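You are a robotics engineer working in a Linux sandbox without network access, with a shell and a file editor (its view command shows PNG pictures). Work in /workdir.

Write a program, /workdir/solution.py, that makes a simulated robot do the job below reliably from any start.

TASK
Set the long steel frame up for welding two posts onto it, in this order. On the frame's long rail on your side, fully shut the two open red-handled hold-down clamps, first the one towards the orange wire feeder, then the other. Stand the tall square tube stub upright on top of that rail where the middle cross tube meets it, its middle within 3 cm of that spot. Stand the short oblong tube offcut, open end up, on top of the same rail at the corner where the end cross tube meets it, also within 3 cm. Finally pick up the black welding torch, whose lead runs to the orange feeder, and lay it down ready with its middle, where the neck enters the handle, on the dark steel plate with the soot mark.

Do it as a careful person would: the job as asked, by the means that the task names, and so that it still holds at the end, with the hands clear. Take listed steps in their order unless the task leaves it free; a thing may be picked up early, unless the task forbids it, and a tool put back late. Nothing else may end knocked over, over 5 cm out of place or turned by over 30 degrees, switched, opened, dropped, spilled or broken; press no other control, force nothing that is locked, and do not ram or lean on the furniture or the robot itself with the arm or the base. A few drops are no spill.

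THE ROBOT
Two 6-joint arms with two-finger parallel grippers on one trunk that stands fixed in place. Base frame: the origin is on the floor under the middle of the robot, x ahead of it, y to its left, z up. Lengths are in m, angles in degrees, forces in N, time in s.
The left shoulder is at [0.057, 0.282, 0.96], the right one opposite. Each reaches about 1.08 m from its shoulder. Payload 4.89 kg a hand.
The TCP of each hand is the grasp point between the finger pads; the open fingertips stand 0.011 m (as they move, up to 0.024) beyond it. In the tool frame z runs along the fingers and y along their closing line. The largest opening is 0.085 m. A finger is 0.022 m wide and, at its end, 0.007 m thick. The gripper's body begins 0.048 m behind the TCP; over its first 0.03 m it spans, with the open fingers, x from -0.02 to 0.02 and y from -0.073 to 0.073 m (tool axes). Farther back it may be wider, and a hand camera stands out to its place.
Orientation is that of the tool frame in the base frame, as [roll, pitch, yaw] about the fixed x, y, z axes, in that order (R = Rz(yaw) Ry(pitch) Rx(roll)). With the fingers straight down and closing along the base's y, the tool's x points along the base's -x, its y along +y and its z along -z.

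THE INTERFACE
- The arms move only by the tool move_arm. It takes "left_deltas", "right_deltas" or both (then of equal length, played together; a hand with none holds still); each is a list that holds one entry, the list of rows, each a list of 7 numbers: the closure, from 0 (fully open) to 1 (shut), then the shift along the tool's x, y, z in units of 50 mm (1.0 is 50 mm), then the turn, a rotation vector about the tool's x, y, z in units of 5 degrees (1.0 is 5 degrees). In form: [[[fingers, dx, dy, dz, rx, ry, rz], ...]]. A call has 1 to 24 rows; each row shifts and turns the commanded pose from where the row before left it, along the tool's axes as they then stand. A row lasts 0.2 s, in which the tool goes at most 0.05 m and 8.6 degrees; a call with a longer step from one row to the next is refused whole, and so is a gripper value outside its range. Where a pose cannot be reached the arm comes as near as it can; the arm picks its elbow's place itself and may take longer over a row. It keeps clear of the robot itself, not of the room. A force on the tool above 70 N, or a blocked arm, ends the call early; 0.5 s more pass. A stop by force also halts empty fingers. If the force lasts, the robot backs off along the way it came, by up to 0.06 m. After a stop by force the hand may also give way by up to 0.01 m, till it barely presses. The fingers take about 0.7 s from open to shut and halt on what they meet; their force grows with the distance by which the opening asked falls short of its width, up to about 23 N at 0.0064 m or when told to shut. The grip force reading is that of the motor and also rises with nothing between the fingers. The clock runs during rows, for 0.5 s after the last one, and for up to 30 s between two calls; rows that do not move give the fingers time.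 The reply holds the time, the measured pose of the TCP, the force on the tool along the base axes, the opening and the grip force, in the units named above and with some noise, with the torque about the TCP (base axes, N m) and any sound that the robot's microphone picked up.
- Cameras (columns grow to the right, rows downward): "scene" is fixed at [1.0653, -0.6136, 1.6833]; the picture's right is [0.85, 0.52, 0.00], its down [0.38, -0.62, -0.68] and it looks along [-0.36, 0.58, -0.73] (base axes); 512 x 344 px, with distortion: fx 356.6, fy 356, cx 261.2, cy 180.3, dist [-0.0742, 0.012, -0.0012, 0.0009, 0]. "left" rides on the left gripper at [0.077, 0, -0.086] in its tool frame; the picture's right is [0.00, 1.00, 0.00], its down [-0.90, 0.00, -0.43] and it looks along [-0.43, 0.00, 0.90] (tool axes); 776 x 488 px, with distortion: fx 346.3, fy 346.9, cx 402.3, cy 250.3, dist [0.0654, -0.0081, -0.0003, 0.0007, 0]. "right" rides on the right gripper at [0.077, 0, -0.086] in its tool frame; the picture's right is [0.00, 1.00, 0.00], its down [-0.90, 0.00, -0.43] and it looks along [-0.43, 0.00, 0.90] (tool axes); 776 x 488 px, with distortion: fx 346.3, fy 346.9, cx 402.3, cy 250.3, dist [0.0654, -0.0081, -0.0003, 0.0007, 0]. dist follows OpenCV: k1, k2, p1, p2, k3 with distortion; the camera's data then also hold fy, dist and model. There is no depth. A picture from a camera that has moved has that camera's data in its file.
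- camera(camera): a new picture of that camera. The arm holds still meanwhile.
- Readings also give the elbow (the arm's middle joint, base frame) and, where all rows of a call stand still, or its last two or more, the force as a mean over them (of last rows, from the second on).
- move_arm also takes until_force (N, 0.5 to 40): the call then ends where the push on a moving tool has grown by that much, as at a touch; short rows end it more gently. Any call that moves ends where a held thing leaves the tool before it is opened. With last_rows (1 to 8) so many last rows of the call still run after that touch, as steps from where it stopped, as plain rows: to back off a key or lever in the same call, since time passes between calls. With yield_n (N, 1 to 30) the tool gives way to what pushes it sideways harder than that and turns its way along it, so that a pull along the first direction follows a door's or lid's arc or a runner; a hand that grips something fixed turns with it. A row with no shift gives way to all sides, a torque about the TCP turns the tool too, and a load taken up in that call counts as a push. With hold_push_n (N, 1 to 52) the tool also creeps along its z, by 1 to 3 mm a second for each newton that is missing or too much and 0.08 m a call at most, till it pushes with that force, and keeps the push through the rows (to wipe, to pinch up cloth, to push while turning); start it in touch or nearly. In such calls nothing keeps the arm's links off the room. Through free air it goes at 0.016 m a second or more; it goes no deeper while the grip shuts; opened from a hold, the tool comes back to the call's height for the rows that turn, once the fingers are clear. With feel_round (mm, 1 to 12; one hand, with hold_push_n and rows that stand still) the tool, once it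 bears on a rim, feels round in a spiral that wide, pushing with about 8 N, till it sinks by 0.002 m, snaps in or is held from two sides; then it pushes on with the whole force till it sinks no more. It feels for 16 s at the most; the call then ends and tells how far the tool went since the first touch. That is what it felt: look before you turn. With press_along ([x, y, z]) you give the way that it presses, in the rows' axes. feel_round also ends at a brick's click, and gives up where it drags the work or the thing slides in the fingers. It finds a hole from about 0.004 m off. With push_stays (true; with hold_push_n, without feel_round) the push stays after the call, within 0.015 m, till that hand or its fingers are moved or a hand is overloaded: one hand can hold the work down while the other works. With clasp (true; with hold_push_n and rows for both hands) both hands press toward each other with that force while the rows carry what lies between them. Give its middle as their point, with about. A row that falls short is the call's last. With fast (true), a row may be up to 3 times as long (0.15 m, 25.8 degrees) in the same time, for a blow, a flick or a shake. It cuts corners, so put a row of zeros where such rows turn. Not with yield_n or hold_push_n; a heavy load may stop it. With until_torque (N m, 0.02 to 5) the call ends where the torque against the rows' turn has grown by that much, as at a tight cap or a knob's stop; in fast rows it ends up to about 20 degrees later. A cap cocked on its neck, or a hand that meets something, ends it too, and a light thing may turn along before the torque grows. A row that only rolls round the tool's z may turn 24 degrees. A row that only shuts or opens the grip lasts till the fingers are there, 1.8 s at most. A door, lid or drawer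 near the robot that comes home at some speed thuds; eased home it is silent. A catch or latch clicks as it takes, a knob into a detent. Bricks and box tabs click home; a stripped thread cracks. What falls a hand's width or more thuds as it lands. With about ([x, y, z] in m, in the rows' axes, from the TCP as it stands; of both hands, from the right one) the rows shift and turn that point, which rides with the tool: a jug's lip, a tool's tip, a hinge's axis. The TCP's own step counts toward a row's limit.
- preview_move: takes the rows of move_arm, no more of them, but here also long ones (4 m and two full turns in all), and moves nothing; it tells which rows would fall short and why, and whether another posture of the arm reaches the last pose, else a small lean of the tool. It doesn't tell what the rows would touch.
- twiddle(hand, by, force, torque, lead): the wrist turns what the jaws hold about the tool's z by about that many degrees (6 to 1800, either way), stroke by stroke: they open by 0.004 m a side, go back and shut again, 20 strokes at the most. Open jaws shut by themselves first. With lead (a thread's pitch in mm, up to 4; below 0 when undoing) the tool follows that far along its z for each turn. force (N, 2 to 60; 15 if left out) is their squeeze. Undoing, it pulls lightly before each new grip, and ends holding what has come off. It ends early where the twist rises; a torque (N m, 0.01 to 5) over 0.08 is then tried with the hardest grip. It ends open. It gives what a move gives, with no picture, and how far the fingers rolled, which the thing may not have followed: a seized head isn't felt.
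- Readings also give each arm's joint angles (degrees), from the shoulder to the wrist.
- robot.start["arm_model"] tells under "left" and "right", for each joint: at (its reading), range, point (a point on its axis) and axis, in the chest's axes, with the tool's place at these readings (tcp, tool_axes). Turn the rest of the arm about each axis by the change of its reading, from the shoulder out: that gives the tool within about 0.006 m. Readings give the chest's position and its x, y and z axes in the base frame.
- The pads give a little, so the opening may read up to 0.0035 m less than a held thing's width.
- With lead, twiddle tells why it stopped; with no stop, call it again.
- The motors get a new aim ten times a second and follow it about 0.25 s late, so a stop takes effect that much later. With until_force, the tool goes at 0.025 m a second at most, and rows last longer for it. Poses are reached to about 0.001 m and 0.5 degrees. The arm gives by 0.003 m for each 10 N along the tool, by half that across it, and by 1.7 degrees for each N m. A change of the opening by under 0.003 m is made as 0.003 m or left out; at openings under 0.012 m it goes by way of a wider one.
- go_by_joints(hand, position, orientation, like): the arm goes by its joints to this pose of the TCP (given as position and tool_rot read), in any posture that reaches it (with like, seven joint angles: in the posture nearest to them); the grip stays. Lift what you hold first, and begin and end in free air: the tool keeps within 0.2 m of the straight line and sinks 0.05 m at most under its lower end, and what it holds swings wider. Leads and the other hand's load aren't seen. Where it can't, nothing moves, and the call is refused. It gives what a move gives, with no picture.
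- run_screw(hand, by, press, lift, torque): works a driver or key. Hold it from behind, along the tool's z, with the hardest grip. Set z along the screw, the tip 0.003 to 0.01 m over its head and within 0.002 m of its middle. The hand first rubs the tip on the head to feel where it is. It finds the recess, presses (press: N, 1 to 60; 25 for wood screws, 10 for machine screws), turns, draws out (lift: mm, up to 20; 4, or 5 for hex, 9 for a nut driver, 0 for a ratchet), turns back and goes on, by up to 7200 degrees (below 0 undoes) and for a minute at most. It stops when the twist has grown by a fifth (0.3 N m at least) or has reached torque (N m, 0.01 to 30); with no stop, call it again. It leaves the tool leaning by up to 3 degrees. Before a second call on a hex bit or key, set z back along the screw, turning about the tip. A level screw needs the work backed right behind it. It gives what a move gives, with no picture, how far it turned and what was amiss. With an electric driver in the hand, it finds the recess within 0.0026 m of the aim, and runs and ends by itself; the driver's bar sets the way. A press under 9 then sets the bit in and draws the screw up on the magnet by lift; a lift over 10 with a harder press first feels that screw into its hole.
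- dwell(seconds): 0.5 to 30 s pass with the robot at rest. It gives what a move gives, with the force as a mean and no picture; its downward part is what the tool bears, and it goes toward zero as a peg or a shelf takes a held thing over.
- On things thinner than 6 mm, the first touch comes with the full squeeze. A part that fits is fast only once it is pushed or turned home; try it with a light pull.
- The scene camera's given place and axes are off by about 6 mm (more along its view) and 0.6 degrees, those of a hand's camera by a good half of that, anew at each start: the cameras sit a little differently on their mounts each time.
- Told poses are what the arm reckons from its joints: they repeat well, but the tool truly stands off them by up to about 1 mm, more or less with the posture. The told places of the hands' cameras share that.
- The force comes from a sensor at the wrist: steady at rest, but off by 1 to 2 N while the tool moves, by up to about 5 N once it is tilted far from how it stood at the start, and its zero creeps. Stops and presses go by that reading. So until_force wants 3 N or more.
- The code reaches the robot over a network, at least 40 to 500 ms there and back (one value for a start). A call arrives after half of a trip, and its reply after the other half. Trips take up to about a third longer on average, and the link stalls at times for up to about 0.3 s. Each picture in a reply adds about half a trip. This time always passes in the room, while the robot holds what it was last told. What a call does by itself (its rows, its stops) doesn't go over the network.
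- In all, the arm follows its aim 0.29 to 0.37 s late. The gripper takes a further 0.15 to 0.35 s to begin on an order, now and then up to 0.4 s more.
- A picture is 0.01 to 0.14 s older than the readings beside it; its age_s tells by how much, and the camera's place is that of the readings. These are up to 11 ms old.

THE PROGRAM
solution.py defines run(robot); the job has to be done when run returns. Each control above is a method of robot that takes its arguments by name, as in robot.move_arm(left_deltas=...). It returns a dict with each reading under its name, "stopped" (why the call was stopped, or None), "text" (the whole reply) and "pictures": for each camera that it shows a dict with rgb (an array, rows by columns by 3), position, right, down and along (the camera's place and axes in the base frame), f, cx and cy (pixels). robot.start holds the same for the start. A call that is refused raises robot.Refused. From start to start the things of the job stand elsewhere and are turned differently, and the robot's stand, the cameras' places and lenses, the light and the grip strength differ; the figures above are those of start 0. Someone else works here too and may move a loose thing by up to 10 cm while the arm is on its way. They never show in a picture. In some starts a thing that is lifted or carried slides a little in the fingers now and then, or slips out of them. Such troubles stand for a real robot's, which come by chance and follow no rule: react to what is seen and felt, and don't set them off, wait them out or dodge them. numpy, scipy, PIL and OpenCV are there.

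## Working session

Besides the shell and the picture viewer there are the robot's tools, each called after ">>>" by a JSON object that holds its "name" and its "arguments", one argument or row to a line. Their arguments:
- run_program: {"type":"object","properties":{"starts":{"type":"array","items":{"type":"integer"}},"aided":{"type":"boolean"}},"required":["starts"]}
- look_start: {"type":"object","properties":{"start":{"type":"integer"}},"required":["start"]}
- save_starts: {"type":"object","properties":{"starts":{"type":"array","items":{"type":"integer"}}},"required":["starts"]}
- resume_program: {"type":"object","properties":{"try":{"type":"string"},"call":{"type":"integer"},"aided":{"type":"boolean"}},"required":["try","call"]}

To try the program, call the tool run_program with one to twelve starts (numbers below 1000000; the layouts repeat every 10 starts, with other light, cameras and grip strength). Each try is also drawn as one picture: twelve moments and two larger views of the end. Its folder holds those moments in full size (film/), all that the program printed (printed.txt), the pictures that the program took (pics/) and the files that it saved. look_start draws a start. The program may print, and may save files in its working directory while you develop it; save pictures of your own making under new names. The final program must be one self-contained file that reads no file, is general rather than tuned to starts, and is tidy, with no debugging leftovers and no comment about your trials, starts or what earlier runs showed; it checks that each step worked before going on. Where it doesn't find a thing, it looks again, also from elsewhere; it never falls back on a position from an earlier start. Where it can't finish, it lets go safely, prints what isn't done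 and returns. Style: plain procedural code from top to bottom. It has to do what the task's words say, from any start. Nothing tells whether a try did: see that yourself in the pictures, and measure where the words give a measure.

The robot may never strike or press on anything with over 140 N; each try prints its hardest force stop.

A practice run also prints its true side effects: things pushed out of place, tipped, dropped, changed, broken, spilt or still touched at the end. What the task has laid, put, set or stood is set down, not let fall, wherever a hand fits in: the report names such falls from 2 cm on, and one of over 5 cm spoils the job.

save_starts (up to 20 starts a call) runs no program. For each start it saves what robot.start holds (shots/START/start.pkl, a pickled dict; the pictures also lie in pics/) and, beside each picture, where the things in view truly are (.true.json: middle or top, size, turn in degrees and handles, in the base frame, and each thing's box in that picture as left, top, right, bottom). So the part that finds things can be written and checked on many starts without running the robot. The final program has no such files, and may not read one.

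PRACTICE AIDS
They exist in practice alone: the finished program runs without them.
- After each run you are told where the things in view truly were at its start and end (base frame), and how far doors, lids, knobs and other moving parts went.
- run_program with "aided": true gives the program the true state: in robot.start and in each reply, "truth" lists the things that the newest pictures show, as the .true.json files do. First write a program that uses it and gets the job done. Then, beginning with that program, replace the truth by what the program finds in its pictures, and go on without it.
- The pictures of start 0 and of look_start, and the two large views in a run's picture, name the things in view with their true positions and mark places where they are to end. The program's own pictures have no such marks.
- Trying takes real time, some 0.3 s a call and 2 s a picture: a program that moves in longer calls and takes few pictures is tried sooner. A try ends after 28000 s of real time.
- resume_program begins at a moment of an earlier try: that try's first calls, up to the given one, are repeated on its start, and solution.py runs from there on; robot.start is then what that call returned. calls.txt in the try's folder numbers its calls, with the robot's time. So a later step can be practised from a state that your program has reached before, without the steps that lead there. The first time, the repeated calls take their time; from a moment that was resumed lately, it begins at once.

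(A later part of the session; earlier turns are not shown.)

View /tmp/final_2003.png

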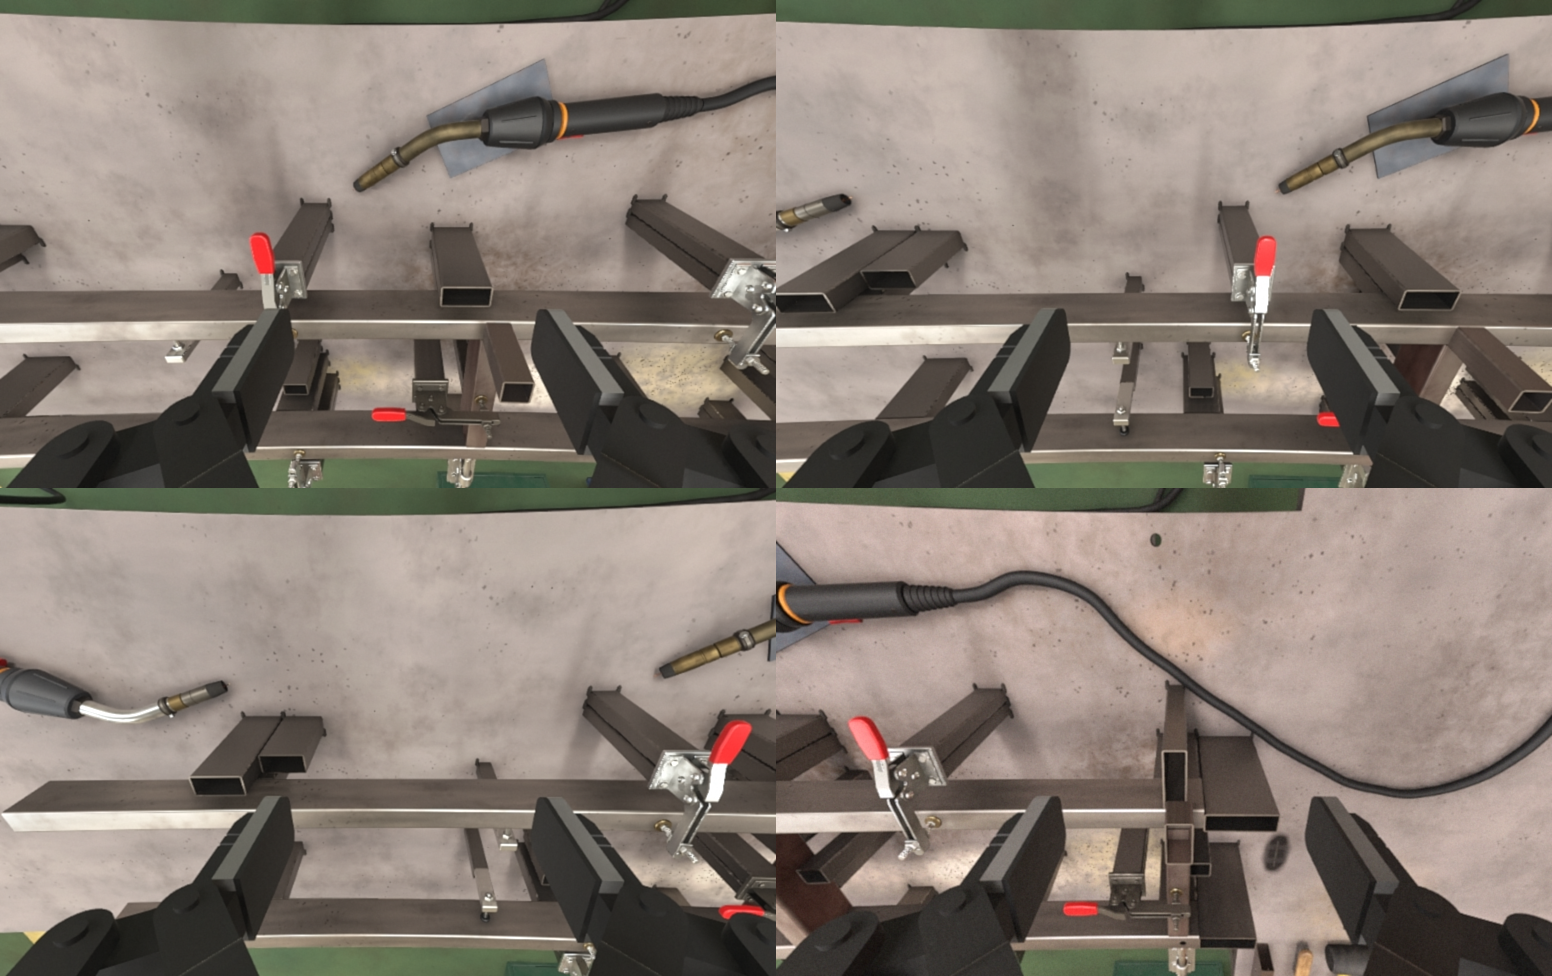

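View /tmp/final_ends.png

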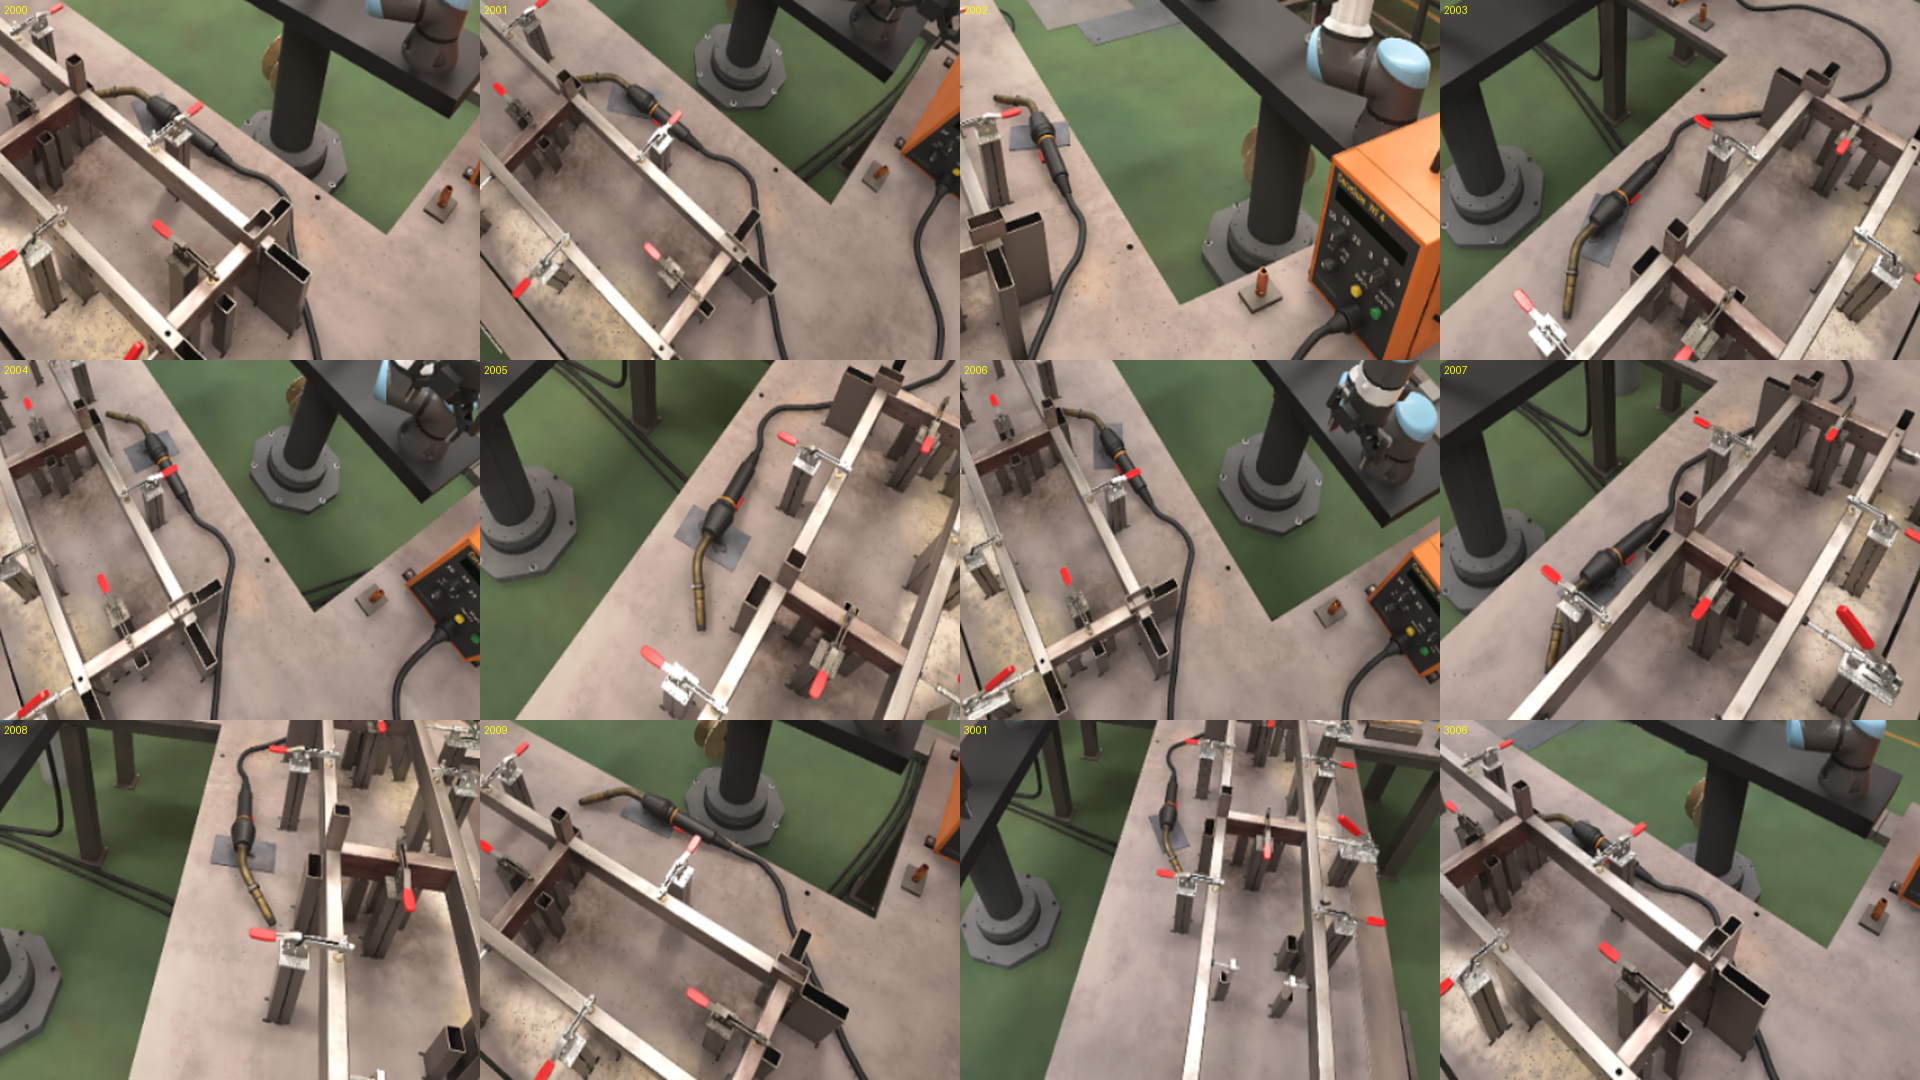

